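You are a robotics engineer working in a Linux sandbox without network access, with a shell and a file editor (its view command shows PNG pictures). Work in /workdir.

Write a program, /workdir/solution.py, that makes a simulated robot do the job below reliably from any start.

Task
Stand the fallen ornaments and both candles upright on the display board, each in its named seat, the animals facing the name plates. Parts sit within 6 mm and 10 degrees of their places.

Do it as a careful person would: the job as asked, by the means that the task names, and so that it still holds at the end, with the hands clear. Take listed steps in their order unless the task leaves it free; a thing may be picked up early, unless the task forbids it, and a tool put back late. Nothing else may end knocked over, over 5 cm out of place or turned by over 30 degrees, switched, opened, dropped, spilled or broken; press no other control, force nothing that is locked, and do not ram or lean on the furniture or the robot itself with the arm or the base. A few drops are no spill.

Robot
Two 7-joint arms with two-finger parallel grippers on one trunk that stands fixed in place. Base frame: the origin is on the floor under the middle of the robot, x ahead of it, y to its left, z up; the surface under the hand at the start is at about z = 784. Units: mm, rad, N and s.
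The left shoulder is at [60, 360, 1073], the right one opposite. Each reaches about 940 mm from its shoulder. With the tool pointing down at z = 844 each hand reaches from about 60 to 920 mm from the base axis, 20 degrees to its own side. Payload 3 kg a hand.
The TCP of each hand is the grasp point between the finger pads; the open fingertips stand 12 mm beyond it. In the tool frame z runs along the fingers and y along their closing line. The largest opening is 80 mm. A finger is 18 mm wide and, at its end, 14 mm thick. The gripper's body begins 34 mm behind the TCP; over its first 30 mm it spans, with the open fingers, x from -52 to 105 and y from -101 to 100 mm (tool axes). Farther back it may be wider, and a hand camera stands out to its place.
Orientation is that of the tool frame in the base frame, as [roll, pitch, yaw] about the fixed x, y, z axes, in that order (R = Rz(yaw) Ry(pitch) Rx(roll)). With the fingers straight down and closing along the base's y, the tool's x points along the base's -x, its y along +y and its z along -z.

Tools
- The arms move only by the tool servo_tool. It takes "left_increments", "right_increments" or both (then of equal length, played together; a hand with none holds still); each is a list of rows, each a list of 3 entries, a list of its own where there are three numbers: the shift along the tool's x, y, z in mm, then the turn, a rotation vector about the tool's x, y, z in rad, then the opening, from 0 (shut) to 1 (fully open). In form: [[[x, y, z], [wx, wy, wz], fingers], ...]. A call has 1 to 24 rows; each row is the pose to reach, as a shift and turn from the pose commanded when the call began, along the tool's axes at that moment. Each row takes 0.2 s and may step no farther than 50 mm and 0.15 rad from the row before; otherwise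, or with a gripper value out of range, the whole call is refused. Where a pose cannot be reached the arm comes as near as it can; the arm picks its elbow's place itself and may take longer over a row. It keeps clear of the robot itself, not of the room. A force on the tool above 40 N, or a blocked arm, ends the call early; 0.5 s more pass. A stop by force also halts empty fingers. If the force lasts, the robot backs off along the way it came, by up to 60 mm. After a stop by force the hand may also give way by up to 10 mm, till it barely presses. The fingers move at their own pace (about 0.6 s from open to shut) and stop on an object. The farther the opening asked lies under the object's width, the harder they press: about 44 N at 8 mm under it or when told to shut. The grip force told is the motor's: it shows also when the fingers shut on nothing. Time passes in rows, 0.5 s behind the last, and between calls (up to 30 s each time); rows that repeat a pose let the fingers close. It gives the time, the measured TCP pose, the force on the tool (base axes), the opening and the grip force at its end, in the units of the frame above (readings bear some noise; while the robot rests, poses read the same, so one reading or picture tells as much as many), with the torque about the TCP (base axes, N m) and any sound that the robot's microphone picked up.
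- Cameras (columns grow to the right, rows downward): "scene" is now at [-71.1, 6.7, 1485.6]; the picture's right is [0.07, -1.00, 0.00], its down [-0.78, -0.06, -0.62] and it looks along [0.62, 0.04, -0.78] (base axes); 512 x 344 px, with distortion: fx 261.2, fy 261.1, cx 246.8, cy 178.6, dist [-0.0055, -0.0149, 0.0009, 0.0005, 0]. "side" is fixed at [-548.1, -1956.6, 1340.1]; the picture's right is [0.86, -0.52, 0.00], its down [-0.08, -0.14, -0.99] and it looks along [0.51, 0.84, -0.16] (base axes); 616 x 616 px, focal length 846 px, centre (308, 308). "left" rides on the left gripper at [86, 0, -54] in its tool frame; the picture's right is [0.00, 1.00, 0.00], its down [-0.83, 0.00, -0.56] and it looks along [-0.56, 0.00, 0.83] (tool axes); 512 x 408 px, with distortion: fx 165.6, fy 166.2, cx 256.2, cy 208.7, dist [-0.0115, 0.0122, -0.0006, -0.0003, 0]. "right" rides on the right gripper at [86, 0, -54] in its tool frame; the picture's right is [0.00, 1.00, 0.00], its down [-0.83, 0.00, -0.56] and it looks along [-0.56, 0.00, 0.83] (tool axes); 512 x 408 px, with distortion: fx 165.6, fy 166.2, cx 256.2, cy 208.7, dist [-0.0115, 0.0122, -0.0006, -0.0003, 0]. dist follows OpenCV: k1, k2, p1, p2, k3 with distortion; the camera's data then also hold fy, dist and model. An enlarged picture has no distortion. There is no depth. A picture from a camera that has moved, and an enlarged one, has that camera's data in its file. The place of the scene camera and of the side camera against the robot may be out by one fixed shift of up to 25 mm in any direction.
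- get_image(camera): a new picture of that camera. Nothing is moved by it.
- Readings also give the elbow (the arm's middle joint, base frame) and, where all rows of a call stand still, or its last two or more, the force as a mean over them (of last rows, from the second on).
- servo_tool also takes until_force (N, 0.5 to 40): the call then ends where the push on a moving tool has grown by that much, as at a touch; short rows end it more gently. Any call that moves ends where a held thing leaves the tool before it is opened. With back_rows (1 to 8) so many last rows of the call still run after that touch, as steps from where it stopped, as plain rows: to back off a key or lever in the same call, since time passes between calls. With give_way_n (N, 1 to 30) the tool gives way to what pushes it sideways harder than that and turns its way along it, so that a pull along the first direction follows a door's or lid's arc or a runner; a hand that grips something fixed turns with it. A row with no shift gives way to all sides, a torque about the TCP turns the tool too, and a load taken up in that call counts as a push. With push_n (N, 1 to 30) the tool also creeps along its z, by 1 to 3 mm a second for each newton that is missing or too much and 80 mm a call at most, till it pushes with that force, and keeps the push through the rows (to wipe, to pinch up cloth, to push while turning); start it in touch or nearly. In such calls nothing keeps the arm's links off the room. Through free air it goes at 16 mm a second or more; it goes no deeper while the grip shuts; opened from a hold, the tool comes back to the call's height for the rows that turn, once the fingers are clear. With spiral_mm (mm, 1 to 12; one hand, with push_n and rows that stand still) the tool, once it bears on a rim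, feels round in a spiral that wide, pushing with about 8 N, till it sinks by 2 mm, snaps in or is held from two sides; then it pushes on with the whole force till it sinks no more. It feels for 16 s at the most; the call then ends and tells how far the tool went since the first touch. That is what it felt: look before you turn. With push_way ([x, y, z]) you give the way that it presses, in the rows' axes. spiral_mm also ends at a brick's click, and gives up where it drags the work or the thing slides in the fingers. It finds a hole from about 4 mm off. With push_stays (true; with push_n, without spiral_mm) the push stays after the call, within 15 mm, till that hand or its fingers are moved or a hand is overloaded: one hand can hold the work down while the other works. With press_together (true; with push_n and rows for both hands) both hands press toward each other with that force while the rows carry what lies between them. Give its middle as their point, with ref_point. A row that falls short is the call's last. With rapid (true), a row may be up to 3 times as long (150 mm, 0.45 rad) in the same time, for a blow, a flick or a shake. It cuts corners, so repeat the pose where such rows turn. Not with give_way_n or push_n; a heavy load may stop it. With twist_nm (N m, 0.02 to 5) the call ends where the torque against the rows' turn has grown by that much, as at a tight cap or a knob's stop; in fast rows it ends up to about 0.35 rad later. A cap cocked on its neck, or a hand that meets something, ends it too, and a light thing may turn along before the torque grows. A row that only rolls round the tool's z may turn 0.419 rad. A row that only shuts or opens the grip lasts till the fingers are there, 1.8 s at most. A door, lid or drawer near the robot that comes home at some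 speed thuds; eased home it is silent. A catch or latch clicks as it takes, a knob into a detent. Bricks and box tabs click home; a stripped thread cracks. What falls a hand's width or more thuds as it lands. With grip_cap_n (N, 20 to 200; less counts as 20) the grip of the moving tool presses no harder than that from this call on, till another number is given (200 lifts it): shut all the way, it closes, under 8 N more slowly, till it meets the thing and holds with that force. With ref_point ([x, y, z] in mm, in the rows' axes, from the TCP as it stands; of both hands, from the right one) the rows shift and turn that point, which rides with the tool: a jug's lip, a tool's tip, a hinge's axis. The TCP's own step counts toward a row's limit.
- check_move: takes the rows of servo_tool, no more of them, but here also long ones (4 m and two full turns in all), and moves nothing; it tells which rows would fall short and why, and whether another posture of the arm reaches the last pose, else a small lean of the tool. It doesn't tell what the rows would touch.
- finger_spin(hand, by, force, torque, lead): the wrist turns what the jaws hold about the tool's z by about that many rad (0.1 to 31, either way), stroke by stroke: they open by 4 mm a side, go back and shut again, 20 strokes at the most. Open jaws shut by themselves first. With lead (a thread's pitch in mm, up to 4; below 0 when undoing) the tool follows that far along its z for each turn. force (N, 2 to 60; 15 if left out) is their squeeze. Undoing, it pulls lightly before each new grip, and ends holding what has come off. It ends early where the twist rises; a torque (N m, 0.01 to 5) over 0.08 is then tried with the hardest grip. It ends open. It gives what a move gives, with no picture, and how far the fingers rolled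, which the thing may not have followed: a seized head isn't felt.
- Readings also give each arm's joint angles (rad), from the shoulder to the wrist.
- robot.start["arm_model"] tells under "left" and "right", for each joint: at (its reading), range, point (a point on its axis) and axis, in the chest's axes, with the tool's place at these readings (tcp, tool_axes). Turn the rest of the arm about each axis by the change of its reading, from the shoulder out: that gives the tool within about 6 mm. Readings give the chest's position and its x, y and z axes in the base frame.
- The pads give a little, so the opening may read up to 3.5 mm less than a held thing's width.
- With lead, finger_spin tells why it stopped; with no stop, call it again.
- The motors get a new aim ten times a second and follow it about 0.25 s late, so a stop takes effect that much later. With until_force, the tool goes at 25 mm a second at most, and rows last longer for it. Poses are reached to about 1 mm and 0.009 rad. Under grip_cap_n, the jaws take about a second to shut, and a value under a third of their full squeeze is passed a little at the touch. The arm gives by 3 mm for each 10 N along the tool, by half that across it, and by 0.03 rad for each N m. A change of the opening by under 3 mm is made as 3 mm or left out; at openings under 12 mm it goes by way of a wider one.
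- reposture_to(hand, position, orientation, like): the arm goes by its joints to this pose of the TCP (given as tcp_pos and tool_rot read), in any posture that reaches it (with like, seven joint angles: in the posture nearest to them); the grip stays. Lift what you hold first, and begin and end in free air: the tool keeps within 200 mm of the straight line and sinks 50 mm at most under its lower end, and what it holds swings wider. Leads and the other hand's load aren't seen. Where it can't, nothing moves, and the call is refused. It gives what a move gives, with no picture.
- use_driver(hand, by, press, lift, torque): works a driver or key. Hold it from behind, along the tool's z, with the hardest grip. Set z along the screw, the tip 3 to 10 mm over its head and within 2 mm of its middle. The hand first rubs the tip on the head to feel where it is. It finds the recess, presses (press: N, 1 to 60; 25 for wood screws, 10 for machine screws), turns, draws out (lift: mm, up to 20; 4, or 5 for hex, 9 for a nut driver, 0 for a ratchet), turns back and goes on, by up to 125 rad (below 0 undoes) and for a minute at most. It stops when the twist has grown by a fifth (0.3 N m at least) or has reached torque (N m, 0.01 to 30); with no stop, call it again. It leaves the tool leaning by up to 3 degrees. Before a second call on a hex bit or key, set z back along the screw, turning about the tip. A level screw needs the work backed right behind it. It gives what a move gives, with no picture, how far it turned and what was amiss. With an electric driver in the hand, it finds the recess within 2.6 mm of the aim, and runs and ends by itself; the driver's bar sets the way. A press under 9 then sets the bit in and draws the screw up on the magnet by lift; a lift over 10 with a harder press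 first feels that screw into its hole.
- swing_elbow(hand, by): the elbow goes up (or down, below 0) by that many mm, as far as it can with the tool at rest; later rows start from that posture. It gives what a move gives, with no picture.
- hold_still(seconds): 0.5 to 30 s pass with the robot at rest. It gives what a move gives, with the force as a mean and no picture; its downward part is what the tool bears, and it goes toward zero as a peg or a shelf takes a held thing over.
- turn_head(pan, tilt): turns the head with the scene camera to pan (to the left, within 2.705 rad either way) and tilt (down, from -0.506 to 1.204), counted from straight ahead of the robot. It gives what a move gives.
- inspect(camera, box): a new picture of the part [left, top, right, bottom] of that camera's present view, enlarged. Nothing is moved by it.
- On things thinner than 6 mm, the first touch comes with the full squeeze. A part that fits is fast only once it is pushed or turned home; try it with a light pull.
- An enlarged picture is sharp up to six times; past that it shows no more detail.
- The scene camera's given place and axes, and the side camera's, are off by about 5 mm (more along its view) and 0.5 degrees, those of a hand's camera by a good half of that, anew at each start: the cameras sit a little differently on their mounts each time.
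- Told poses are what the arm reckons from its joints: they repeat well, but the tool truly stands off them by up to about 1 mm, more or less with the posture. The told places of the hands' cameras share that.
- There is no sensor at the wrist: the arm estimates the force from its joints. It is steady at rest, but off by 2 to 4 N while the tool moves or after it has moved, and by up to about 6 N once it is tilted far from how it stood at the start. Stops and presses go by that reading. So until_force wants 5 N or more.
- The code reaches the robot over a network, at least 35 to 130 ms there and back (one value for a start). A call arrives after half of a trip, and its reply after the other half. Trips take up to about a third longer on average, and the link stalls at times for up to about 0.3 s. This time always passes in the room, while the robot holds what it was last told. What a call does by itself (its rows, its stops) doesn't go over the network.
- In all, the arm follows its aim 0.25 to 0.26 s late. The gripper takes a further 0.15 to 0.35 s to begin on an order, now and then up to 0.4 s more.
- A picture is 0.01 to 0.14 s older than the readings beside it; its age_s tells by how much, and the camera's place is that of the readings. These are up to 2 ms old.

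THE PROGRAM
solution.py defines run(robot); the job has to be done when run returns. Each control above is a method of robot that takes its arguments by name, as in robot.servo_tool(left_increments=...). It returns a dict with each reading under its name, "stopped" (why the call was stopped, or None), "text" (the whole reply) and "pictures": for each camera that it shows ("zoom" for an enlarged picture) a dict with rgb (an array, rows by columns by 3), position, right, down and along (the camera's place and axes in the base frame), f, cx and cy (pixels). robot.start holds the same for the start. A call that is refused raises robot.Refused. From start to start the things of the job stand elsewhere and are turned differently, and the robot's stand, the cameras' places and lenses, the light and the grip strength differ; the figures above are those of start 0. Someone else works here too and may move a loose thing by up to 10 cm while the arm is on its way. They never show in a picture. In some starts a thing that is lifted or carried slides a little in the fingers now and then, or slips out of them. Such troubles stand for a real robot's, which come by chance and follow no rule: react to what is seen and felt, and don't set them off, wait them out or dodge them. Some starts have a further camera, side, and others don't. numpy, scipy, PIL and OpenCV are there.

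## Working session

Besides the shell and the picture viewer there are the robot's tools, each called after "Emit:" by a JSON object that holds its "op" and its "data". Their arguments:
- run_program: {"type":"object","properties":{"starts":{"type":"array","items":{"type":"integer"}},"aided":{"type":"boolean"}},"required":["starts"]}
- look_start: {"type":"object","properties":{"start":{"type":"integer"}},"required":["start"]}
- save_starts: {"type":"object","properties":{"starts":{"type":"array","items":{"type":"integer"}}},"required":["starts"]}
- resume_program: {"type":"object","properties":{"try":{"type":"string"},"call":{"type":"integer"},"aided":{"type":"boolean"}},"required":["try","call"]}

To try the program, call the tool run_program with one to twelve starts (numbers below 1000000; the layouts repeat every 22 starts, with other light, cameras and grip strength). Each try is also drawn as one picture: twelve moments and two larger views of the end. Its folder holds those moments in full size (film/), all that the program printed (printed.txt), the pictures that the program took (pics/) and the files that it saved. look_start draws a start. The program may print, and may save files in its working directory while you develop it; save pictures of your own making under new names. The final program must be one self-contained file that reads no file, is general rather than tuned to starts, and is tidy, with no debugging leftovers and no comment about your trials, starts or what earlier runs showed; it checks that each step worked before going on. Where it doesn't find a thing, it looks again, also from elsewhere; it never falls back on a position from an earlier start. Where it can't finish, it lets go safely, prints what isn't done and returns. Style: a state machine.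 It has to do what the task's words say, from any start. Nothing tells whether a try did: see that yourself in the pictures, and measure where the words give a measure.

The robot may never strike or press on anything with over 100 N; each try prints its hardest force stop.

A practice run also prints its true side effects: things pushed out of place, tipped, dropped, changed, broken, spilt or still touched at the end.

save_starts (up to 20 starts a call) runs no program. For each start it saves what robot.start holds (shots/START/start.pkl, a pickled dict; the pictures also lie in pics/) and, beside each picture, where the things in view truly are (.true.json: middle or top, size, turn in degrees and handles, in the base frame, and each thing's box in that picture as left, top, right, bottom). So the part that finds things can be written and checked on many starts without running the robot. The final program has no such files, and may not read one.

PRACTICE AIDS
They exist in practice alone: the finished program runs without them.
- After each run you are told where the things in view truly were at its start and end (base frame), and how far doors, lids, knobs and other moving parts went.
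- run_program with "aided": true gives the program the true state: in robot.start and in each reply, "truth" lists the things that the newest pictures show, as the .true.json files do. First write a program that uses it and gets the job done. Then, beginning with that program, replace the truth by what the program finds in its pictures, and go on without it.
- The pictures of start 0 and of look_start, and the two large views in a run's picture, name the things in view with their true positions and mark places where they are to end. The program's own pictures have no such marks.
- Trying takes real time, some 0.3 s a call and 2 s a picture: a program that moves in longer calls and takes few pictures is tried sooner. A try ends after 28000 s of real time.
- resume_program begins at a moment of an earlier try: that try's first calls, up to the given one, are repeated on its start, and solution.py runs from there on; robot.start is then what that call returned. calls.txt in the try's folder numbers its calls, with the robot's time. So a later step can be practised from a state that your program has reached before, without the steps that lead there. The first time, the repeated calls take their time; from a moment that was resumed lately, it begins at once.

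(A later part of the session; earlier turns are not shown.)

```bash
cd /workdir && cat src/36_room.py src/40_hand.py
```

```text
# ---------------------------------------------- the board and the room round it
# Places are in the board's frame: origin in the middle of its top, x away from the name plates.
# The room's frame is the board's as it is first found.

TABLE_HEIGHT = 784.0
BOARD_HALF = np.array([65.0, 340.0])
BOARD_THICKNESS = 17.0
POCKET_DEPTH, FELT_DEPTH = 6.0, 3.2
PLATE_X, PLATE_Z, PLATE_HALF = -51.8, 1.0, np.array([9.5, 34.6])
SEAT_X = 11.1
TABLE_TOP = (((-340, -380), (417, 385)), ((-340, 0), (-20, 520)))
FURNITURE = (
    ((-333, -369, -800), (417, 1200, -BOARD_THICKNESS)),                      # table
    ((412, -1500, -800), (700, 1500, 1500)),                                  # wall
    ((-28, 377, -20), (417, 513, 1500)),                                      # pillar
    ((-90, 505, -20), (417, 1200, 1500)),                                     # other people's things
    ((200, -1500, -800), (417, -495, -40)),                                   # dresser
    ((355, -1500, -40), (417, -495, 1500)),                                   # mirror
    ((220, -1500, 140), (417, -510, 1500)))                                   # curtain
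BOARD_BOX = ((*-BOARD_HALF, -BOARD_THICKNESS), (*BOARD_HALF, 0))
BEHIND_BOARD = ((70, -480, -20), (417, 385, 205))
FRESHENER = Shape.strung(np.array([0, 0, 20, 46]), np.array([0, 0, 185, 46]))
ROBOT_STAND = ((-400, -500, 0), (170, 500, 742))                              # in the base frame


class Seat:
    def __init__(self, name, y, length, width):
        self.name, self.centre, self.half = name, np.array([SEAT_X, y, 0.0]), np.array([length, width]) / 2
        self.round = name == "candle"

    def poses(self, board):
        """The ways in which its thing may stand in it; an animal has one, facing the name plate."""
        folds = SHAPES[self.name].folds
        return np.array([board @ pose(turn(Z, 180 + 360 * k / folds), self.centre - Z * POCKET_DEPTH) for k in range(folds)])


SEATS = [Seat("spray", 291.1, 38.9, 38.9), Seat("panda", 207.7, 54.9, 36.4), Seat("rhino", 124.3, 57.9, 39.4),
         Seat("candle", 40.8, 53.4, 53.4), Seat("candle", -42.7, 53.4, 53.4), Seat("lion", -124.2, 57.4, 31.4),
         Seat("tiger", -201.8, 88.4, 33.4), Seat("pot", -297.6, 59.9, 59.9)]

# The pot comes last, because its flowers overhang the seats beside it.
ORDER = ("panda", "rhino", "lion", "spray", "candle", "candle", "tiger", "pot")


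# -------------------------------------------------------------------- motion

TRAVEL_MARGIN = 22.0
FREE_GAP = 18.0
LONGEST_HOP = 0.9
TOUCH_N, PULL_N, FIRM_N, GRIP_N = 7.0, 15.0, 14.0, 40.0


class Hand:
    """One arm with its gripper: readings, planned travel and guarded straight moves."""

    def __init__(self, cell, name):
        start = cell.robot.start
        self.cell, self.name = cell, name
        self.arm = Arm(start["arm_model"][name], pose(np.array(start["chest axes"]).T, start["chest position"]))
        self.fingers = min(1.0, start[name + "_width"] / OPENING)
        self.load = self.grasp = None
        self.travelled, self.shunned = 0.0, np.zeros((0, 7))
        self.random = np.random.default_rng(0)
        joints, costs = self.arm.postures(hanging((310, math.copysign(420, self.arm.shoulder[1]), 1080))[None])
        self.home = joints[0, costs[0].argmin()]

    def reading(self, key):
        return self.cell.readings[f"{self.name}_{key}"]

    @property
    def tool(self):
        return pose(Rotation.from_euler("xyz", self.reading("tool_rot")).as_matrix(), self.reading("tcp_pos"))

    @property
    def joints(self):
        return np.array(self.reading("joint angles"))

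    @property
    def width(self):
        return self.reading("width")

    @property
    def other(self):
        return self.cell.hands[HANDS[1 - HANDS.index(self.name)]]

    @property
    def load_pose(self):
        return self.tool @ inverse(self.grasp.tool)

    @property
    def lost_load(self):
        return self.load is not None and self.width < 0.5 * self.load.shape.least_width

    def load_balls(self):
        return self.grasp.carried(self.load.shape) if self.load else None

    def solid(self, joints=None, opening=None, gripper=True):
        """Boxes and balls of this arm, as an obstacle to the other one."""
        tools, links = self.arm.outline((self.joints if joints is None else joints)[None])
        balls = [links[0], self.arm.column, move_balls(tools[0], WRIST_BALLS)]
        if not gripper:
            return [], balls
        if self.load:
            balls.append(move_balls(tools[0], self.load_balls()))
        return Gripper.at(self.width if opening is None else opening).boxes.moved(tools[0]), balls

    def gap(self, joints, obstacles, opening, load=None):
        """Clearance of the whole arm and of a load (balls in the tool frame) at each posture."""
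        tools, links = self.arm.outline(joints)
        gap = np.minimum(obstacles.hand_gap(tools, opening), obstacles.ball_gap(links))
        gap = np.minimum(gap, ball_gaps(move_balls(tools, Gripper.at(opening).points[::3]), self.arm.column))
        if load is not None:
            gap = np.minimum(gap, np.minimum(obstacles.ball_gap(move_balls(tools, load)), self.arm.load_gap(tools, links, load)))
        return gap

    def way_free(self, a, b, obstacles, margin):
        joints = np.linspace(a, b, int(np.abs(b - a).max() / 0.045) + 2)
        load = self.load_balls()
        return all((self.gap(part, obstacles, self.width, load) >= margin(part)).all()
                   for part in (joints[2::5], joints) if len(part))

    def detours(self, start, goal, count, spread):
        """Postures that put the tool above or beside its straight way."""
        mix = np.clip(self.random.uniform(-0.2, 1.2, (count, 1)), 0, 1)
        joints = start + (goal - start) * mix + self.random.normal(0, spread, (count, 7))
        tools = self.arm.outline(np.vstack([start, goal, joints]))[0]
        offsets = self.random.uniform((-200, -120, 0), (80, 120, 300), (count, 3)) * self.random.random((count, 1)) ** 0.7
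        tools[2:, :3, 3] = tools[0, :3, 3] + (tools[1, :3, 3] - tools[0, :3, 3]) * mix + offsets
        joints, found = self.arm.refine(tools[2:], joints, 12, False)
        return joints[found]

    def find_way(self, goal, obstacles):
        """Postures to pass on a clear way to the goal: a lazily checked road map. Only its ends may be tight."""
        def margin(joints):
            widening = tight + 80 * np.abs(joints[:, None] - ends).max(2)
            return np.minimum(widening.min(1), np.clip(tight.min(), room, TRAVEL_MARGIN))

        start, load, room = self.joints, self.load_balls(), TRAVEL_MARGIN
        ends = np.array([start, goal])
        tight = self.gap(ends, obstacles, self.width, load)
        if tight[1] < -5:
            raise Trouble(f"the {self.name} hand's goal is not clear")
        tight -= 0.25 * np.abs(tight) + 1
        if self.way_free(start, goal, obstacles, margin):
            return [goal]
        for count, spread, room in ((50, 0.05, TRAVEL_MARGIN), (120, 0.25, 12), (240, 0.6, 3)):
            nodes = np.vstack([ends, self.detours(start, goal, count, spread)])
            gaps = self.gap(nodes, obstacles, self.width, load)
            usable = (gaps > margin(nodes) + 3) | (np.arange(len(nodes)) < 2)
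            nodes, toll = nodes[usable], np.maximum(0, 50 - gaps[usable]) / 100
            height = self.arm.outline(nodes)[0][:, 2, 3]
            toll += (height - height.min()) / (250 if self.load else 1000)
            length = cdist(*[nodes * (1.5, 1.5, 1, 1.2, 0.7, 0.7, 0.4)] * 2) + 0.2 + (toll[:, None] + toll[None]) / 2
            checked = set()
            for _ in range(3 * count):
                total, before = dijkstra(length, indices=0, return_predecessors=True)
                if not np.isfinite(total[1]):
                    break
                way = [1]
                while way[0] != 0:
                    way.insert(0, before[way[0]])
                for a, b in zip(way, way[1:]):
                    if (a, b) not in checked and not self.way_free(nodes[a], nodes[b], obstacles, margin):
                        length[a, b] = length[b, a] = 0
                        break
                    checked.add((a, b))
                else:
                    return list(nodes[way[1:]])
        raise Trouble(f"no clear way for the {self.name} hand")

    def hop(self, a, b, tool=None):
        """Goes from posture to posture, in pieces so short that the tool stays near the straight line of each.

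        Returns False if the arm has taken another posture on the way.
        """
        tools = self.arm.outline(np.linspace(a, b, 11))[0]
        places, target = tools[:, :3, 3], tools[-1] if tool is None else tool
        astray = np.linalg.norm(places - np.linspace(places[0], places[-1], 11), axis=1).max()
        if astray < 100 and places[:, 2].min() > places[[0, -1], 2].min() - 30 and np.abs(b - a)[:6].max() < LONGEST_HOP:
            try:
                self.check(self.cell.call("reposture_to", hand=self.name, position=target[:3, 3].tolist(),
                                          orientation=euler(target[:3, :3]), like=b.tolist()))
                if departs(self.tool, target, 8, 5):
                    raise Trouble(f"the {self.name} hand did not arrive")
                return np.abs(self.joints - b).max() < 0.3
            except Refusal:
                if np.abs(b - a).max() < 0.3:
                    self.line(target)
                    return np.abs(self.joints - b).max() < 0.3
        return self.hop(a, (a + b) / 2) and self.hop((a + b) / 2, b, tool)

    def travel(self, goal, tool=None):
        """Goes through free air to a posture. One that it fails to reach is shunned from then on."""
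        self.withdraw()
        self.travelled = self.cell.readings["time_s"]
        target = self.arm.outline(goal[None])[0][0] if tool is None else tool
        try:
            for _ in range(4):
                way = [self.joints] + self.find_way(goal, self.cell.obstacles(self))
                if all(self.hop(a, b, tool if b is way[-1] else None) for a, b in zip(way, way[1:])) \
                        or not departs(self.tool, target, 8, 5):
                    return
            raise Trouble(f"the {self.name} arm does not keep to its way")
        except Trouble:
            self.shunned = np.vstack([self.shunned, goal])
            raise

    def park(self):
        if np.abs(self.joints - self.home).max() > 0.15:
            self.travel(self.home)

    def check(self, reply):
        if self.load and "left the tool" in (reply["stopped"] or ""):
            self.shut()
        if self.lost_load:
            raise Trouble(f"the {self.load.name} slipped out of the {self.name} hand")
        if reply["stopped"]:
            raise Trouble(reply["stopped"])

    def line(self, target, step=25.0, touch=None):
        """Moves straight to the target. With touch (N) it ends at a touch, and then returns True."""
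        options = {"until_force": touch} if touch else {}
        for _ in range(4):
            change = inverse(self.tool) @ target
            shift, spin = change[:3, 3], rotvec(change[:3, :3])
            count = max(1, math.ceil(max(np.linalg.norm(shift) / step, np.linalg.norm(spin) / 0.1)))
            rows = [[(shift * k / count).tolist(), (spin * k / count).tolist(), self.fingers]
                    for k in range(1, min(count, 24) + 1)]
            reply = self.cell.call("servo_tool", **{self.name + "_increments": rows}, **options)
            if touch and "as much as was asked" in (reply["stopped"] or ""):
                self.check({"stopped": None})
                return True
            self.check(reply)
            if not departs(self.tool, target, 3, 2):
                break
        if departs(self.tool, target, 6, 3):
            raise Trouble(f"the {self.name} hand fell short")
        return False

    def feel(self, target, step=4.0):
        """Moves toward the target until a touch that recurs at once. Returns how far it is from the target."""
        for attempt in range(5):
            before = self.tool
            if not self.line(target, step, TOUCH_N) or (attempt and difference(before, self.tool)[0] < 2):
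                break
        return difference(self.tool, target)[0]

    def withdraw(self):
        """Leaves a tight place by the straight ways that have the most room. A load first rises above the board."""
        obstacles, load = self.cell.obstacles(self), self.load_balls()
        for _ in range(5):
            low = self.load and self.load.shape.lowest(self.load_pose) < self.cell.board[2, 3] + 4
            if not low and self.gap(self.joints[None], obstacles, self.width, load)[0] > FREE_GAP:
                return
            tool, options = self.tool, []
            back, inward = -tool[:3, 2], unit((self.arm.shoulder - tool[:3, 3]) * (1, 0.3, 0))
            ways = [Z, Z + 0.4 * inward, Z + inward]
            if load is None or back[2] > 0.3:
                ways += [back, back + Z, 3 * back + Z, back + inward]
            for way, toll in zip(unit(ways), (0, 0.1, 0.2, 0.05, 0.1, 0.1, 0.2)):
                tools = np.array([shifted(tool, way * distance) for distance in (3, 8, 15, 22, 30, 40, 50)[:5 if low else 7]])
                path = self.arm.follow(self.joints, tools)
                if path is not None:
                    options.append((np.exp(-self.gap(path, obstacles, self.width, load) / 8).sum() + toll, tools[-1]))
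            if not options:
                return
            self.line((options[0] if low else min(options, key=lambda one: one[0]))[1], 6, PULL_N)

    def settle(self, target):
        """Moves straight to the target and takes out the error that remains."""
        for _ in range(3):
            if departs(self.tool, target, 0.35, 0.25):
                self.line(target)

    def open(self, opening):
        self.fingers = float(np.clip(opening / OPENING, 0, 1))
        for _ in range(3):
            if abs(self.width - self.fingers * OPENING) > 2:
                self.cell.call("servo_tool", **{self.name + "_increments": [[[0, 0, 0], [0, 0, 0], self.fingers]]})

    def shut(self):
        self.fingers = 0.0
        for _ in range(3):
            self.cell.call("servo_tool", grip_cap_n=GRIP_N, **{self.name + "_increments": [[[0, 0, 0], [0, 0, 0], 0.0]]})
            if self.reading("gripper_force") > FIRM_N:
                break
        return self.width
```

```bash
cd /workdir && sed -n 135,163p src/30_arm.py && sed -n 1,50p src/35_shapes.py && cat src/60_cell.py src/62_reach.py
```

```text
            jacobian = np.concatenate([np.cross(axes, now[:, None, :3, 3] - points) / 300, axes], 2)
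            pull = np.zeros_like(joints)
            if relax and k < rounds - 6:
                pull = 0.6 * self.STIFFNESS * (self.REST - joints)
                pull += np.maximum(0, self.low + 0.4 - joints) - np.maximum(0, joints - self.high + 0.4)
            rest = error - np.einsum("nki,nk->ni", jacobian, pull)
            solved = np.linalg.solve(np.swapaxes(jacobian, 1, 2) @ jacobian + 1e-3 * np.eye(6), rest[..., None])
            step = pull + (jacobian @ solved)[..., 0]
            step *= np.minimum(1, 0.5 / np.maximum(np.abs(step).max(1, keepdims=True), 1e-9))
            joints = np.clip(joints + step, self.low + 0.08, self.high - 0.08)
        return joints, np.linalg.norm(error, axis=1) < 0.003

    def postures(self, tools):
        """Several postures for each tool pose (n, k, 7) and their costs (n, k), infinite where there is none."""
        seeds = np.array([(0, 0.1, 0, 2.0, q5, 1.2, q7) for q5 in (-1.2, 1.2) for q7 in (-2.6, -0.8, 1.0)])
        seeds = np.tile(seeds, (len(tools), 1, 1))
        wrist = apply(tools, (0, 0, -200)) - self.shoulder
        seeds[..., 0] = np.arctan2(wrist[:, 1], wrist[:, 0])[:, None] * self.axes[0, 2]
        joints, found = self.refine(np.repeat(tools, seeds.shape[1], 0), seeds.reshape(-1, 7), 32, True)
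        return joints.reshape(seeds.shape), np.where(found, self.awkwardness(joints), np.inf).reshape(seeds.shape[:2])

    def awkwardness(self, joints):
        slack = np.minimum(joints - self.low, self.high - joints)
        return (self.STIFFNESS * (joints - self.REST) ** 2 + 20 * np.maximum(0, 0.4 - slack) ** 2).sum(-1)

    def follow(self, joints, tools):
        """Joints along a run of tool poses, or None where the arm cannot follow."""
        path, found = self.refine(tools, np.tile(joints, (len(tools), 1)), 14, False)
        return path if found.all() else None


# ------------------------------------------------------- the things of the job

ONE, PAIR, ROUND, SQUARE = range(4)
ALL_ROUND, HALF_ROUND = range(0, 360, 10), range(0, 181, 10)
SIDEWAYS = [side + lean for side in (0, 180) for lean in range(-50, 51, 10)]
DEPTHS = ((12.5, 0.0), (9.0, 1.5), (5.5, 6.0))      # how far the fingertips pass the grip's point, and the cost
SIDE_RESTS = ((0, 0), (88, 0), (-88, 0), (113, -4), (-113, -4), (180, -6), (0, 40))


class Grasp:
    """A tool pose in a thing's own frame, with the width that the fingers meet there and what using it costs.

    A rough one may turn the thing, and only does to slide it a little.
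    """

    def __init__(self, tool, width, cost=0.0, rough=False):
        self.tool, self.width, self.cost, self.rough = tool, width, cost, rough
        self.opening = min(OPENING, 2 * math.ceil((width + 9) / 2))
        self.lean = math.acos(np.clip(-tool[2, 2], -1, 1)) / DEG

    def carried(self, shape):
        """The balls of a thing that is held like this, in the tool frame."""
        return move_balls(inverse(self.tool), shape.balls)

    def headroom(self):
        """How far the hand stays above the ground when the thing stands upright."""
        balls = move_balls(self.tool, np.vstack([Gripper.at(self.opening).points, WRIST_BALLS]))
        return (balls[:, 2] - balls[:, 3]).min()


class Shape:
    """A thing's form. Each part is the hull of some spheres (x, y, z, radius) and has one colour.

    The origin is the middle of the footprint, z is up and x is where an animal looks. Rests are the
    (roll, pitch) at which it can lie; the sign is the colour that it is spotted by. A grip is a point,
    a closing line, the angles about that line to come from, and a cost. A disc (z, radius, up or down)
    is a pale round face. A crease is an edge that shows within the outline: its two ends, the faces
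    that meet there and what kind of edge it is.
    """

    def __init__(self, parts, sign, rests, grips, rough_grips=(), folds=1, foliage=(), discs=(), creases=()):
        self.sign, self.folds, self.leafy = sign, folds, bool(foliage)
        self.grips = [(*grip, False) for grip in grips] + [(*grip, True) for grip in rough_grips]
        self.rests = [turn(Y, pitch) @ turn(X, roll) for roll, pitch in rests]
        self.discs, self.creases = discs, creases
        self.foliage = np.array(foliage, float).reshape(-1, 4)
        self.parts, balls = [], [self.foliage]


# ------------------------------------------------------- what the robot knows

class Thing:
    """One thing of the job. Its pose is None while it is held or has not been found."""

    def __init__(self, name):
        self.name, self.shape = name, SHAPES[name]
        self.pose = self.picked_at = self.seat = None
        self.picks = self.shifts = self.setbacks = 0
        self.failed_grips = []

    @property
    def balls(self):
        return move_balls(self.pose, self.shape.balls)

    @property
    def centre(self):
        return apply(self.pose, self.shape.centre)


class Cell:
    """The robot with its latest readings, and the places of everything round it."""

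    def __init__(self, robot):
        self.robot, self.readings = robot, dict(robot.start)
        self.hands = {name: Hand(self, name) for name in HANDS}
        self.cameras = {name: Camera(self, name) for name in HANDS + ("scene",)}
        self.things = [Thing(name) for name in ORDER]
        self.freshener = None
        self.board = self.room = None

    def call(self, control, **arguments):
        try:
            reply = getattr(self.robot, control)(**arguments)
        except self.robot.Refused as refusal:
            raise Refusal(f"{control} was refused: {refusal}") from None
        self.readings.update(reply)
        return reply

    def park_hands(self):
        """Takes both hands out of the way, first the one that came last."""
        for hand in sorted(self.hands.values(), key=lambda hand: -hand.travelled):
            hand.park()

    def on_board(self, points):
        return (np.abs(apply(inverse(self.board), points)[..., :2]) < BOARD_HALF).all(-1)

    def in_board(self, points):
        return self.on_board(points) & (points[:, 2] < self.board[2, 3] + 1)

    def on_table(self, point):
        place = apply(inverse(self.room), point)[:2]
        return any((place > low).all() and (place < high).all() for low, high in TABLE_TOP)

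    def ground(self, point):
        """About the height of what a thing at this place lies on."""
        return self.board[2, 3] - (2 if self.on_board(point) else BOARD_THICKNESS - 2)

    def placed(self, without=None):
        return [thing for thing in self.things if thing.pose is not None and thing is not without]

    def free_seats(self, thing):
        taken = [other.seat for other in self.things if other is not thing]
        return [seat for seat in SEATS if seat.name == thing.name and seat not in taken]

    def screens(self, without=None):
        """The balls of everything that stands on the table."""
        freshener = [] if self.freshener is None else [move_balls(self.freshener, FRESHENER)]
        return [thing.balls for thing in self.placed(without)] + freshener

    def obstacles(self, hand=None, without=None, parked=False, more=()):
        """The room and the placed things, and for a given hand the other arm, as it stands or parked."""
        boxes = [(self.room, *box) for box in FURNITURE] + [(self.board, *BOARD_BOX), (np.eye(4), *ROBOT_STAND), *more]
        balls = [one + (0, 0, 0, 2) for one in self.screens(without)]
        if self.freshener is None:
            boxes.append((self.room, *BEHIND_BOARD))
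        if hand:
            other_boxes, other_balls = hand.other.solid(hand.other.home if parked else None)
            boxes, balls = boxes + other_boxes, balls + other_balls
        return Obstacles(boxes, balls)


# ------------------------------------------------------------------ reaching

class Reach:
    """A hand's way to a goal: through free air to the entry, and straight on from there.

    The planners add what it is for: the thing's place at the goal, the grasp on it and its purpose,
    the seat, or the other hand's reach to take the thing over.
    """

    def __init__(self, hand, way, joints, cost, number):
        self.hand, self.entry, self.goal = hand, way[0], way[-1]
        self.joints, self.cost, self.number = joints, cost, number
        self.place = self.grasp = self.purpose = self.seat = self.takes = None

    def enter(self):
        self.hand.travel(self.joints[0], self.entry)


def crowding(gaps, least, ample):
    """What it costs to pass this close to something; under the least gap it cannot be done."""
    return np.where(gaps < least, np.inf, 2 * (np.maximum(0, ample - gaps) / (ample - least)) ** 2)


def reaches(hand, ways, costs, obstacles, limit=192, load=NOTHING):
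    """Yields those of the ways (n, k, 4, 4) that the arm can follow, roughly the cheapest first."""
    order, waiting = np.argsort(costs)[:min(limit, np.isfinite(costs).sum())], []
    while len(order):
        batch, order = order[:24], order[24:]
        joints, effort = hand.arm.postures(ways[batch, -1])
        tools, links = hand.arm.outline(joints.reshape(-1, 7))
        effort += crowding(np.minimum(obstacles.ball_gap(links), hand.arm.load_gap(tools, links, load)), 10, 45).reshape(effort.shape)
        effort += costs[batch, None] + 0.06 * np.abs(joints - hand.joints).sum(2)
        effort += 3 * (np.abs(joints[:, :, None] - hand.shunned).max(3) < 0.4).sum(2)
        for number, postures, efforts in zip(batch, joints, effort):
            waiting += [(efforts[k], number, postures[k]) for k in np.argsort(efforts)[:min(3, np.isfinite(efforts).sum())]]
        waiting.sort(key=lambda one: one[0])
        while waiting and (not len(order) or waiting[0][0] < costs[order[0]] + 1):
            cost, number, posture = waiting.pop(0)
            path = hand.arm.follow(posture, ways[number])
            if path is None:
                continue
            tools, links = hand.arm.outline(path)
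            own = ball_gaps(move_balls(tools, np.vstack([Gripper.at(OPENING).points, WRIST_BALLS])), hand.arm.column)
            if min(obstacles.ball_gap(links).min(), hand.arm.load_gap(tools, links, load).min()) > 8 and own.min() > 20:
                waiting = [one for one in waiting if one[1] != number]
                yield Reach(hand, ways[number], path, cost, number)


def viewpoints(hand, target, attitudes, distances):
    """Tool poses from which the hand's camera looks at the target; an attitude is (yaw, lean)."""
    mount = hand.cell.cameras[hand.name].mount
    tools = [hanging((0, 0, 0), yaw, lean) for yaw, lean in attitudes]
    return np.array([shifted(tool, target - apply(tool @ mount, Z * distance)) for distance in distances for tool in tools])


def plan_view(hand, points, distance, obstacles, screens, toll, leans):
    """A reach for a clear view of the points. The toll gives the costs of the ways (n, 3) from them to the eye."""
    target = points.mean(0)
    tools = viewpoints(hand, target, itertools.product(range(0, 360, 20), leans), (distance, distance + 60, distance + 130))
    eyes = apply(tools, hand.cell.cameras[hand.name].mount[:3, 3])
    costs = crowding(obstacles.hand_gap(tools, hand.width), 20, 45) + np.linalg.norm(eyes - target, axis=1) / 120
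    costs += toll(unit(eyes - target)) + [6 * screens.hide(eye, points).mean() for eye in eyes]
    return next(reaches(hand, tools[:, None], costs, obstacles), None)


def plan_look(hand, points, distance, earlier=(), subject=None):
    """A reach for a view from above, and from another side than the earlier eyes had."""
    def toll(ways):
        apart = np.arccos(np.clip(ways @ unit(np.reshape(earlier, (-1, 3)) - points.mean(0)).T, -1, 1)) / DEG
        return np.maximum(0, 0.7 - ways[:, 2]) * 4 + np.maximum(0, 50 - apart).sum(1) / 12

    cell = hand.cell
    leaves = [move_balls(subject.pose, subject.shape.foliage)] if subject else []
    screens = Obstacles([(np.eye(4), *ROBOT_STAND)], [hand.arm.column, *cell.screens(subject), *leaves])
    return plan_view(hand, points, distance, cell.obstacles(hand, parked=True), screens, toll, (0, 20, -20, 40))


def plan_watch(holder, goal):
    """A reach for the other hand to watch from the side while the holder sets its load down and draws back."""
    cell, shape, tools = holder.cell, holder.load.shape, np.array([shifted(goal, Z * 16), goal, backed(goal, 35), backed(goal, 70)])
    path, room = holder.arm.follow(holder.joints, tools), cell.obstacles(holder.other)
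    if path is None:
        return None
    solids = [holder.solid(joints, holder.grasp.opening) for joints in path]
    obstacles = Obstacles(room.boxes.boxes + [box for boxes, _ in solids for box in boxes],
                          [room.balls] + [one for _, balls in solids for one in balls])
    frame = tools[0] @ inverse(holder.grasp.tool)
    screens = Obstacles(solids[0][0], holder.solid(path[0], gripper=False)[1] + cell.screens() + [move_balls(frame, shape.foliage)])
    return plan_view(holder.other, shape.landmarks(frame), 200, obstacles, screens,
                     lambda ways: 5 * (1 - np.abs(ways @ goal[:3, 1])), (0, 15, 30, 42))
```

```bash
cd /workdir && cat src/70_plans.py
```

```text
# ------------------------------------------------------------------ planning

APPROACH, HOVER = 70.0, 45.0
SEAT_LEAN, POT_SEAT_LEAN = 41, 86
STANDING_HEADROOM = 6.0
PURPOSES = {"seat": 0.0, "stand": 3.0, "pass": 3.5, "lay": 14.0, "shift": 0.0}
MEETING_PLACES = ((405, 0, 885), (385, 0, 915), (385, 0, 965))


def approaches(tools):
    return np.stack([backed(tools, distance) for distance in (APPROACH, 40, 15, 0)], 1)


def descents(tools):
    return np.stack([shifted(tools, Z * height) for height in (HOVER, 20, 0)], 1)


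def clearance(obstacles, tools, opening):
    """The least clearance of the hand over each row of tool poses (n, k, 4, 4)."""
    flat = tools.reshape(-1, 4, 4)
    gaps = [obstacles.hand_gap(flat[first:first + 200], opening) for first in range(0, len(flat), 200)]
    return np.concatenate(gaps).reshape(tools.shape[:2]).min(1)


def seats_directly(shape, grasp):
    return grasp.lean <= (POT_SEAT_LEAN if shape.leafy else SEAT_LEAN) and not grasp.rough


def plan_lowering(hand, thing, grasp, places, costs, room):
    """A reach that sets the held thing down at one of the places, with this much room round it."""
    cell, tools = hand.cell, places @ grasp.tool
    obstacles, ways = cell.obstacles(hand, thing, parked=True), descents(tools)
    others = np.vstack([NOTHING, *cell.screens(thing)])
    costs = costs + crowding(clearance(obstacles, np.concatenate([ways, approaches(tools)], 1), grasp.opening), 2, 10)
    costs += crowding(obstacles.hand_gap(ways[:, 0], grasp.opening), 5, 25) / 2
    for number in np.flatnonzero(np.isfinite(costs)):
        balls = move_balls(places[number], thing.shape.balls)
        costs[number] += crowding(ball_gaps(balls[None], others)[0], room, 2 * room + 10)
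        costs[number] += crowding(obstacles.ball_gap(balls[None] + (0, 0, HOVER, 0))[0], 3, 10)
    reach = next(reaches(hand, ways, costs, obstacles, 48, grasp.carried(thing.shape)), None)
    if reach:
        reach.place = places[reach.number]
    return reach


def plan_seating(hand, thing, grasp):
    """A reach that sets the held thing into a free seat of its name; the reach's seat says which."""
    cell = hand.cell
    seats, places = zip(*[(seat, place) for seat in cell.free_seats(thing) for place in seat.poses(cell.board)])
    costs = np.array([grasp.lean / 30 + 0.002 * seat.centre[1] * -np.sign(hand.arm.shoulder[1]) for seat in seats])
    reach = plan_lowering(hand, thing, grasp, np.array(places), costs, 2)
    if reach:
        reach.seat = seats[reach.number]
    return reach


def edge_costs(cell, shape, places):
    """What it costs to lay a thing down so near to the board or to the table's edge."""
    from_edge = apply(inverse(cell.room) @ places, shape.spheres[:, :3])[..., :2] - FURNITURE[0][0][:2]
    from_board = np.abs(apply(inverse(cell.board) @ places, shape.spheres[:, :3])[..., :2]) - BOARD_HALF
    return crowding(from_edge.min((1, 2)), 25, 50) + crowding(from_board.max(2).min(1), 6, 12)


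def plan_putting(hand, thing, grasp, rotation):
    """A reach that puts the held thing on the free table before the board, tilted as by the rotation."""
    cell, shape = hand.cell, thing.shape
    wanted = 240 if shape.leafy else np.clip(cell.free_seats(thing)[0].centre[1], -120, 120)
    sites = list(itertools.product((-150, -200), range(-240, 241, 80), range(0, 360, 30)))
    places = np.array([cell.room @ shape.resting(turn(Z, yaw) @ rotation, (x, y, -BOARD_THICKNESS)) for x, y, yaw in sites])
    costs = np.array([abs(y - wanted) / 300 + (-150 - x) / 150 for x, y, _ in sites]) + edge_costs(cell, shape, places)
    return plan_lowering(hand, thing, grasp, places, costs, 35)


def plan_laying(hand, thing, grasp, frame):
    """A reach that lays the thing on the free table: as it lay at this pose, or once it is held, in any way that there is."""
    shape, rotations = thing.shape, [frame[:3, :3]]
    if hand.load:
        rests = [rest @ spin[:3, :3] for rest in shape.rests for spin in shape.variants(np.eye(4))]
        rotations += sorted(rests, key=lambda rest: rest[2] @ grasp.tool[:3, 2])[:3] + [hand.load_pose[:3, :3]]
    return next(filter(None, (plan_putting(hand, thing, grasp, rotation) for rotation in rotations)), None)


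def plan_shifting(hand, thing, grasp, frame):
    """A reach that lays the thing down as it lay at this pose, but a little farther from the others."""
    def room(places):
        return ball_gaps(move_balls(np.array(places), shape.balls), others)

    cell, shape = hand.cell, thing.shape
    others, obstacles = np.vstack([NOTHING, *cell.screens(thing)]), cell.obstacles(hand, thing, parked=True)
    shifts = np.array([(x, side * y, 0) for x in (-5, -15, -30) for y in range(30, 81, 10) for side in (1, -1)], float)
    costs = np.linalg.norm(shifts, axis=1) / 150 + crowding(-shifts[:, 0], 0, 15) / 2
    places, halfway = (np.array([shifted(frame, cell.board[:3, :3] @ shift * part) for shift in shifts]) for part in (1, 0.5))
    ways = approaches(places @ grasp.tool)
    costs += edge_costs(cell, shape, places) + crowding(room(places), 5, 100) + np.where(room(halfway) < room([frame]), np.inf, 0)
    costs += crowding(clearance(obstacles, np.concatenate([ways, shifted(halfway @ grasp.tool, Z * 12)[:, None]], 1), grasp.opening), 1, 10)
    reach = next(reaches(hand, ways, costs, obstacles), None)
    if reach:
        reach.place = places[reach.number]
    return reach


def mutual_gaps(one, other, relative, fine=False):
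    """Gaps between two grippers, for poses (n, 4, 4) of the other in the frame of the one."""
    def gaps(gripper, frames, of):
        return gripper.boxes.distance(apply(frames, (of.fine_points if fine else of.points)[:, :3])).min(1)

    return np.minimum(gaps(one, relative, other), gaps(other, inverse(relative), one))


def passing_gap(given, taken, relative):
    """The least gap between the grippers while the taker comes in and the giver draws back."""
    coming = np.array([backed(relative, distance) for distance in (0, 12, 30, 60)])
    going = np.array([shifted(relative, Z * distance) for distance in (0, 12, 30, 60)])
    return min(mutual_gaps(Gripper.at(given.width), Gripper.at(taken.opening), coming, True).min(),
               mutual_gaps(Gripper.at(given.opening), Gripper.at(taken.width), going, True).min())


@functools.cache
def takings(shape):
    """The grasps by which a second hand may take a thing over, as tool poses in its frame."""
    options = [(grasp, variant @ grasp.tool) for grasp in shape.grasps if seats_directly(shape, grasp)
               for variant in shape.variants(np.eye(4))]
    return [grasp for grasp, _ in options], np.array([tool for _, tool in options])


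@functools.cache
def partners(shape, grasp):
    """The best grasps for taking the thing from a hand that holds it like this, with what they cost."""
    grasps, tools = takings(shape)
    relative, own = inverse(grasp.tool) @ tools, np.array([other.cost + other.lean / 30 for other in grasps])
    narrowest = Gripper.at(min(other.opening for other in grasps))
    least, found = own + crowding(mutual_gaps(Gripper.at(grasp.width), narrowest, relative), 2.5, 10), []
    for number in np.argsort(least)[:min(60, np.isfinite(least).sum())]:
        if len(found) > 3 and least[number] > found[3][0]:
            break
        other = grasps[number]
        cost = own[number] + crowding(passing_gap(grasp, other, relative[number]), 2.5, 10)
        if np.isfinite(cost):
            found = sorted(found + [(float(cost), Grasp(tools[number], other.width, other.cost))], key=lambda one: one[0])
    return found


def meeting_poses(giver, grasp, other, upright):
    """Poses of a thing between the hands, such that each hand comes from its own side and from above."""
    ahead, side = grasp.tool[:3, 2], np.sign(giver.arm.shoulder[1])
    across = unit(other.tool[:3, 2] - ahead)
    down = -Z if upright else ahead + other.tool[:3, 2]
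    own = tool_pose((grasp.tool[:3, 3] + other.tool[:3, 3]) / 2, down - across * (down @ across), across)
    attitudes = list(itertools.product((0, 30, -30, 60, -60), (0, 30, 60), (0, 25, -25)))
    frames = [pose(turn(Z, yaw) @ turn(Y, -pitch) @ turn(X, roll)) @ tool_pose((0, 0, 0), -Z, Y * side) @ inverse(own)
              for yaw, pitch, roll in attitudes]
    tolls = (0.004, 0.04, 0.02) if upright else (0.004, 0.002, 0.004)
    costs = [np.abs(attitude) @ tolls + place[2] / 100 for place in MEETING_PLACES for attitude in attitudes]
    return np.array([shifted(frame, place) for place in MEETING_PLACES for frame in frames]), np.array(costs) - min(costs)


def plan_pass(giver, thing, grasp):
    """The giver's reach to a meeting of the hands; with it comes the taker's reach."""
    cell, taker, obstacles = giver.cell, giver.other, giver.cell.obstacles(without=thing)
    seatings = [(cost, plan_seating(taker, thing, other), other) for cost, other in partners(thing.shape, grasp)[:4]]
    for seating, other in sorted([(cost + reach.cost, other) for cost, reach, other in seatings if reach], key=lambda one: one[0]):
        frames, costs = meeting_poses(giver, grasp, other, thing.shape.leafy)
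        costs += crowding(obstacles.ball_gap(move_balls(frames, thing.shape.balls)), 15, 35)
        giving, taking = approaches(frames @ grasp.tool), approaches(frames @ other.tool)
        costs += crowding(np.minimum(clearance(obstacles, giving, grasp.opening), clearance(obstacles, taking, other.opening)), 15, 35)
        costs += sum(hand.arm.postures(ways[:, -1])[1].min(1) for hand, ways in ((giver, giving), (taker, taking))) * 0.7
        for gives in itertools.islice(reaches(giver, giving, costs, obstacles, 24, grasp.carried(thing.shape)), 6):
            arm = giver.solid(gives.joints[-1], gripper=False)[1]
            way, arms = taking[[gives.number]], Obstacles(obstacles.boxes.boxes, [obstacles.balls, *arm])
            held = Obstacles(arms.boxes.boxes, [arms.balls, move_balls(frames[gives.number], thing.shape.foliage)])
            takes = next(reaches(taker, way, crowding(clearance(arms, way, other.opening), 8, 20), held), None)
            if takes and Obstacles([(np.eye(4), *ROBOT_STAND)], taker.solid(takes.joints[-1], gripper=False)[1]).hand_gap(
                    giving[gives.number], grasp.opening).min() > 8:
                gives.takes, takes.grasp = takes, other
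                gives.cost = (gives.cost + takes.cost) / 2 + seating - seatings[0][0]
                return gives
    return None


def plan_onward(hand, thing, grasp, purpose, picked_at):
    if purpose == "seat":
        return plan_seating(hand, thing, grasp)
    if purpose == "pass":
        return plan_pass(hand, thing, grasp)
    if purpose == "shift":
        return plan_shifting(hand, thing, grasp, picked_at)
    if purpose == "lay":
        return plan_laying(hand, thing, grasp, picked_at)
    return plan_putting(hand, thing, grasp, np.eye(3))


def purpose_cost(shape, grasp, purpose):
    """How ill a grasp suits a purpose: to seat the thing, stand it up, pass it on, lay it aside or shift it."""
    if purpose == "seat":
        return grasp.lean / 30 if seats_directly(shape, grasp) else np.inf
    if purpose == "stand":
        return float(crowding(grasp.headroom, STANDING_HEADROOM, 16))
    if purpose == "pass":
        return partners(shape, grasp)[0][0] if partners(shape, grasp) else np.inf
    return 0.0


def pick_obstacles(cell, thing):
    """What a hand must keep clear of to grip the thing, the ground that it lies on included."""
    ground = pose(None, (*thing.centre[:2], min(thing.shape.lowest(thing.pose) + 1.5, cell.ground(thing.centre) + 3)))
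    return cell.obstacles(without=thing, more=[(ground, (-70, -70, -9), (70, 70, 0))])


def pick_options(cell, thing, rough):
    """The grasps that there is room for: each with the thing's pose that it belongs to, its way in and its cost."""
    shape, obstacles, options = thing.shape, pick_obstacles(cell, thing), []
    frames, floor = shape.variants(thing.pose), thing.shape.lowest(thing.pose)
    for grasp in [grasp for grasp in shape.grasps if rough or not grasp.rough]:
        tools = frames @ grasp.tool
        lowest = apply(tools, Gripper.at(grasp.opening).points[:, :3])[..., 2].min(1)
        options += [(grasp, frames[k], tools[k]) for k in np.flatnonzero((lowest > floor + 1) & (tools[:, 2, 2] < 0.15))]
    if not options:
        return [], [], None, np.zeros(0)
    grasps, frames, tools = zip(*options)
    ways, openings = approaches(np.array(tools)), np.array([grasp.opening for grasp in grasps])
    costs, everything = np.array([grasp.cost for grasp in grasps]), cell.obstacles()
    for failed in thing.failed_grips:
        relative = inverse(failed) @ ways[:, -1]
        costs += 3 * ((np.abs(np.einsum("nii->ni", relative)).min(1) > 0.93) & (np.linalg.norm(relative[:, :3, 3], axis=1) < 8))
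    for opening in set(openings):
        same = openings == opening
        passed = np.concatenate([ways[same], shifted(ways[same, -1:], Z * 30)], 1)
        costs[same] += crowding(clearance(obstacles, passed, opening), 1, 9)
        costs[same] += crowding(clearance(everything, ways[same, :1], opening), 4, 25) / 2
    return grasps, frames, ways, costs


def purpose_costs(shape, grasps, costs, purpose, bound):
    """The costs of the grasps with those of a purpose added. Passes are slow to judge, so only the likely ones are."""
    costs, totals = costs + PURPOSES[purpose], np.full(len(costs), np.inf)
    for number in np.argsort(costs)[:(costs < bound).sum()]:
        if purpose == "pass" and np.isfinite(totals).sum() > 24 and costs[number] > totals.min():
            break
        totals[number] = costs[number] + purpose_cost(shape, grasps[number], purpose)
    return totals


def plan_pick(cell, thing, purposes):
    """The best reach to grip the thing for one of the purposes; with it come its grasp and purpose."""
    grasps, frames, ways, costs = pick_options(cell, thing, "shift" in purposes)
    best = None
    for purpose in purposes if np.isfinite(costs).any() else ():
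        totals = purpose_costs(thing.shape, grasps, costs, purpose, best.cost if best else np.inf)
        for hand in cell.hands.values():
            tried = set()
            for reach in reaches(hand, ways, totals, cell.obstacles(hand, parked=True)):
                grasp = grasps[reach.number]
                if len(tried) > 8 or (best and reach.cost > best.cost):
                    break
                onward = None if grasp in tried else plan_onward(hand, thing, grasp, purpose, frames[reach.number])
                tried.add(grasp)
                if onward:
                    reach.cost += onward.cost / 2
                    reach.grasp, reach.place, reach.purpose = grasp, frames[reach.number], purpose
                    best = reach if best is None or reach.cost < best.cost else best
                    break
    return best
```

```bash
cd /workdir && cat src/80_skills.py src/90_job.py
```

```text
# ------------------------------------------------------------------ handling

RIM_HEIGHT = 4.7
RIM_SEARCH = ((0, 0), (0, 0), (2.5, 0), (-2.5, 0), (0, 2), (0, -2))


def grip(hand, thing, grasp, frame):
    """Shuts the fingers on the thing at this pose, and checks by their opening that they hold it as meant."""
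    width = hand.shut()
    least = 0.6 * thing.shape.least_width if grasp.rough else grasp.width - 9
    if not least < width < min(grasp.width + 6, grasp.opening - 3):
        raise Trouble(f"the {hand.name} hand met {width:.0f} mm in place of the {thing.name}'s {grasp.width:.0f} mm")
    off = apply(inverse(frame @ grasp.tool), hand.tool[:3, 3]) * (1, 0, 1)
    hand.load, hand.grasp = thing, Grasp(grasp.tool @ pose(None, off), grasp.width)


def close_in(hand, thing, goal):
    if hand.line(backed(goal, 45), 10, PULL_N) or hand.feel(goal) > 4:
        raise Trouble(f"the {hand.name} hand met something on its way to the {thing.name}")


def pick_up(thing, reach, views):
    """Grips the thing. Returns False, without touching it, if a last look calls for another plan."""
    hand, grasp, shape = reach.hand, reach.grasp, thing.shape
    cell = hand.cell
    hand.other.park()
    hand.open(grasp.opening)
    reach.enter()
    views.insert(0, zoom_on(cell.cameras[hand.name], shape, thing.pose))
    locate(cell, thing, views)
    place = nearest(shape.variants(thing.pose), reach.place)
    goal = place @ grasp.tool
    if departs(goal, reach.goal, 8, 8) or clearance(pick_obstacles(cell, thing), approaches(goal[None]), grasp.opening)[0] < 0:
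        return False
    thing.failed_grips.append(goal)
    close_in(hand, thing, goal)
    grip(hand, thing, grasp, place)
    thing.failed_grips.pop()
    thing.pose, thing.seat, thing.picked_at = None, None, place
    thing.picks += 1
    return True


def measure_load(hand, helper):
    """Sees how the held thing sits in the fingers, with the hand's own camera and one that looks from the side."""
    shape = hand.load.shape
    views = [zoom_on(camera, shape, hand.load_pose) for camera in (helper, hand.cell.cameras[hand.name])]
    squared = shape.folds > 1 and not shape.leafy and hand.width < hand.grasp.width + 1.5
    frame = fit_held(shape, hand.load_pose, backed(hand.tool, -PAD_MIDDLE), views, hand.cell.screens(), squared)
    hand.grasp = Grasp(inverse(frame) @ hand.tool, hand.grasp.width)
    return views


def hand_over(gives):
    """Passes the held thing to the other hand. Returns False if it has moved in the fingers too far for this plan."""
    giver, taker, grasp = gives.hand, gives.takes.hand, gives.takes.grasp
    thing, planned = giver.load, giver.grasp
    giver.travel(gives.joints[-1], gives.goal)
    taker.open(grasp.opening)
    gives.takes.enter()
    measure_load(giver, giver.cell.cameras[taker.name])
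    goal = giver.load_pose @ grasp.tool
    if departs(giver.grasp.tool, planned.tool, 12, 15) or passing_gap(giver.grasp, grasp, inverse(giver.tool) @ goal) < 1:
        return False
    close_in(taker, thing, goal)
    grip(taker, thing, grasp, giver.load_pose)
    let_go(giver)
    taker.check({"stopped": None})
    return True


def let_go(hand):
    """Opens the fingers and draws the hand back along them."""
    opening = hand.grasp.opening
    hand.load = hand.grasp = None
    hand.open(opening)
    hand.line(backed(hand.tool, APPROACH), 6, PULL_N)


def post_watch(holder, goal):
    """Brings the other hand's camera to watch a setting down; if there is no room, the head's has to do."""
    reach = plan_watch(holder, goal)
    if reach:
        reach.hand.open(OPENING)
        reach.enter()
    return holder.cell.cameras[reach.hand.name if reach else "scene"]


def lower(hand, goal):
    """Feels down to the goal and a little beyond. Returns how far above it the held thing came to bear."""
    hand.settle(shifted(goal, Z * (POCKET_DEPTH + 4)))
    hand.feel(shifted(goal, -Z * 7), 2)
    return hand.tool[2, 3] - goal[2, 3]


def set_down(reach):
    """Sets the held thing on the reach's place and returns the views of it there.

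    Returns None, still holding it, if it or the board has moved too far for this plan.
    """
    hand, thing, place, seat = reach.hand, reach.hand.load, reach.place, reach.seat
    cell = hand.cell
    hand.other.park()
    reach.enter()
    watcher = post_watch(hand, reach.goal)
    if not board_stays(cell, overview(cell)):
        return None
    for attempt, aside in enumerate(RIM_SEARCH):
        for height in (HOVER, 16, 13)[bool(attempt):]:
            if hand.line(shifted(place @ hand.grasp.tool, Z * height), 6, PULL_N):
                raise Trouble(f"the {thing.name} met something on its way down")
            believed = hand.load_pose
            measure_load(hand, watcher)
            goal = place @ hand.grasp.tool
            if departs(goal, reach.goal, 15, 15) or clearance(cell.obstacles(hand), descents(goal[None]), hand.grasp.opening)[0] < 0:
                return None
            if height < HOVER and not departs(believed, hand.load_pose, 1.2, 2):
                break
        height = lower(hand, shifted(goal, (*aside, 0)))
        measure_load(hand, watcher)
        if not seat or (height < RIM_HEIGHT and sits_in(cell, seat, hand.load_pose)):
            thing.pose = hand.load_pose
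            let_go(hand)
            return [zoom_on(camera, thing.shape, thing.pose) for camera in (watcher, cell.cameras[hand.name])]
        hand.line(shifted(hand.tool, Z * 8), 4, PULL_N)
    raise Trouble(f"the {thing.name} does not go into its seat")


def shift_aside(hand):
    """Lifts the gripped thing a little and lays it down farther from the others."""
    thing, start = hand.load, hand.tool
    reach = plan_shifting(hand, thing, hand.grasp, thing.picked_at)
    if reach:
        shift = (reach.place - thing.picked_at)[:3, 3]
        hand.line(shifted(start, Z * 12 + shift * (0.5, 0, 0)), 4, PULL_N)
        hand.line(shifted(start, Z * 12 + shift), 5, PULL_N)
        hand.feel(shifted(hand.tool, Z * (start[2, 3] - hand.tool[2, 3])), 2)
    thing.pose = shifted(thing.picked_at, (hand.tool - start)[:3, 3] * (1, 1, 0))
    let_go(hand)


def sits_in(cell, seat, frame):
    """Whether a thing at this pose stands in the seat: in place, facing the right way, with no foot on the rim."""
    off = inverse(nearest(seat.poses(cell.board), frame)) @ frame
    feet = apply(off, border(np.zeros(3), seat.half - 4, seat.round)[0])
    return not departs(off, np.eye(4), 5, 180 if seat.round else 8) and is_upright(off) and feet[:, 2].max() < RIM_HEIGHT


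def check_seat(cell, thing, views):
    """Measures whether the thing stands in a free seat of its name, and notes that seat."""
    shape, screens, thing.seat = thing.shape, cell.screens(thing), None
    for seat in cell.free_seats(thing) if is_upright(thing.pose) else ():
        off = (seat.poses(cell.board)[0] - thing.pose)[:3, 3]
        if np.linalg.norm(off) < 12:
            free = fit(shape, thing.pose, views, SEATED_PLAY, screens)
            flush = fit(shape, shifted(levelled(thing.pose), Z * off[2]), views, FLUSH_PLAY, screens)
            on_rim = mean_agreement(shape, free, views, screens) > mean_agreement(shape, flush, views, screens) + 0.05
            thing.pose = free if on_rim else flush
            thing.seat = seat if sits_in(cell, seat, thing.pose) else None
    return thing.seat is not None


# --------------------------------------------------------- the state machine

MOST_TROUBLES, MOST_PICKS, MOST_SHIFTS, MOST_REPLANS = 30, 9, 3, 4
WAYS_TO_SEAT, LAY, SHIFT = ("seat", "stand", "pass"), ("lay",), ("shift",)
POT_ROOM = 40.0


class Job:
    """Each state is a method that does one step, checks it and returns the next state."""

    def __init__(self, robot):
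        self.cell = Cell(robot)
        self.aligned = False
        self.thing = self.purposes = self.views = self.reach = None
        self.replans = self.troubles = 0

    @property
    def holder(self):
        return next((hand for hand in self.cell.hands.values() if hand.load), None)

    def run(self):
        state = self.align
        while state:
            try:
                state = state()
            except Trouble as trouble:
                print(f"{state.__name__}: {trouble}")
                self.troubles += 1
                if self.thing:
                    self.thing.setbacks += 1
                state = self.recover if self.troubles < MOST_TROUBLES else self.finish

    def align(self):
        align_cameras(self.cell)
        self.aligned = True
        return self.survey

    def survey(self):
        self.thing = None
        survey(self.cell)
        return self.choose

    def agenda(self):
        """What to try next, the best first: things, each with the purposes to pick it up for."""
        waiting = [thing for thing in self.cell.placed()
                   if not thing.seat and thing.setbacks < MOST_SETBACKS and thing.picks < MOST_PICKS]
        small, pots = ([thing for thing in waiting if thing.shape.leafy == leafy] for leafy in (False, True))
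        in_the_way = [pot for pot in pots if not pot.shifts
                      and any(ball_gaps(thing.balls[None], pot.balls)[0] < POT_ROOM for thing in small)]
        rounds = ((in_the_way, SHIFT), (small, WAYS_TO_SEAT), (pots if small else [], SHIFT), (small, LAY), (small, SHIFT),
                  (pots, WAYS_TO_SEAT), (pots, LAY))
        return [(thing, purposes) for things, purposes in rounds for thing in things
                if purposes != SHIFT or thing.shifts < MOST_SHIFTS]

    def choose(self):
        looks = {}
        for self.thing, self.purposes in self.agenda():
            self.views = looks[self.thing] = looks.get(self.thing) or examine(self.cell, self.thing)
            if check_seat(self.cell, self.thing, self.views):
                return self.survey
            self.reach, self.replans = plan_pick(self.cell, self.thing, self.purposes), 0
            if self.reach:
                return self.pick
        lost = [thing for thing in self.cell.things if thing.pose is None and thing.setbacks < MOST_SETBACKS]
        return self.survey if lost else self.finish

    def count_replan(self):
        self.replans += 1
        if self.replans > MOST_REPLANS:
            self.replans = 0
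            raise Trouble(f"no plan for the {self.thing.name} holds")

    def pick(self):
        if not pick_up(self.thing, self.reach, self.views):
            self.count_replan()
            self.reach = plan_pick(self.cell, self.thing, self.purposes)
            return self.pick if self.reach else self.choose
        self.purposes = (self.reach.purpose,)
        return self.shift if self.reach.purpose == "shift" else self.lift

    def shift(self):
        self.thing.shifts += 1
        shift_aside(self.holder)
        return self.recover

    def lift(self):
        self.holder.withdraw()
        return self.route

    def route(self):
        """Plans where the held thing goes next, as it now sits in the fingers."""
        hand, thing = self.holder, self.thing
        suited = [purpose for purpose in ("seat", *self.purposes, *WAYS_TO_SEAT)
                  if purpose != "shift" and np.isfinite(purpose_cost(thing.shape, hand.grasp, purpose))]
        for purpose in dict.fromkeys((*suited, "seat", "lay") if thing.setbacks < MOST_SETBACKS else LAY):
            self.reach = plan_onward(hand, thing, hand.grasp, purpose, thing.picked_at)
            if self.reach:
                return self.pass_on if purpose == "pass" else self.place
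        return self.abandon

    def pass_on(self):
        if hand_over(self.reach):
            self.purposes = ("stand",)
        else:
            self.count_replan()
        self.holder.other.park()
        return self.route

    def place(self):
        self.views = set_down(self.reach)
        if self.views:
            return self.verify
        self.count_replan()
        self.holder.other.park()
        return self.lift

    def verify(self):
        cell, thing = self.cell, self.thing
        locate(cell, thing, self.views)
        if self.reach.seat:
            if not check_seat(cell, thing, self.views):
                raise Trouble(f"the {thing.name} does not stand in its seat")
            print(f"the {thing.name} stands in its seat")
        return self.survey

    def abandon(self):
        """Lowers the held thing straight down until it bears on something, and lets go."""
        hand = self.holder
        hand.feel(shifted(hand.tool, Z * (TABLE_HEIGHT - 5 - self.thing.shape.lowest(hand.load_pose))))
        self.thing.pose = hand.load_pose
        let_go(hand)
        raise Trouble(f"there was no way on for the {self.thing.name}")

    def recover(self):
        """Frees the hands, and goes on with what one of them holds or else with a new look round."""
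        for hand in self.cell.hands.values():
            if hand.lost_load:
                hand.load = hand.grasp = None
            if not hand.load and hand.fingers == 0:
                hand.open(max(hand.width + 12, 30))
        for hand in sorted(self.cell.hands.values(), key=lambda hand: hand.load is not None) if self.cell.board is not None else ():
            hand.withdraw()
        if not self.holder:
            return self.survey if self.aligned else self.align
        self.holder.other.park()
        return self.lift if self.thing.setbacks < MOST_SETBACKS + 2 else self.abandon

    def finish(self):
        """Lets go, takes the hands clear and tells what is not done."""
        steps = [self.abandon] * bool(self.holder)
        steps += [self.cell.park_hands, *(hand.park for hand in self.cell.hands.values())] * self.aligned
        for step in steps:
            try:
                step()
            except Trouble as trouble:
                print(f"finish: {trouble}")
        undone = [thing.name for thing in self.cell.things if not thing.seat]
        print("Not done: " + ", ".join(undone) if undone else "All things stand in their seats.")


def run(robot):
    Job(robot).run()
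```

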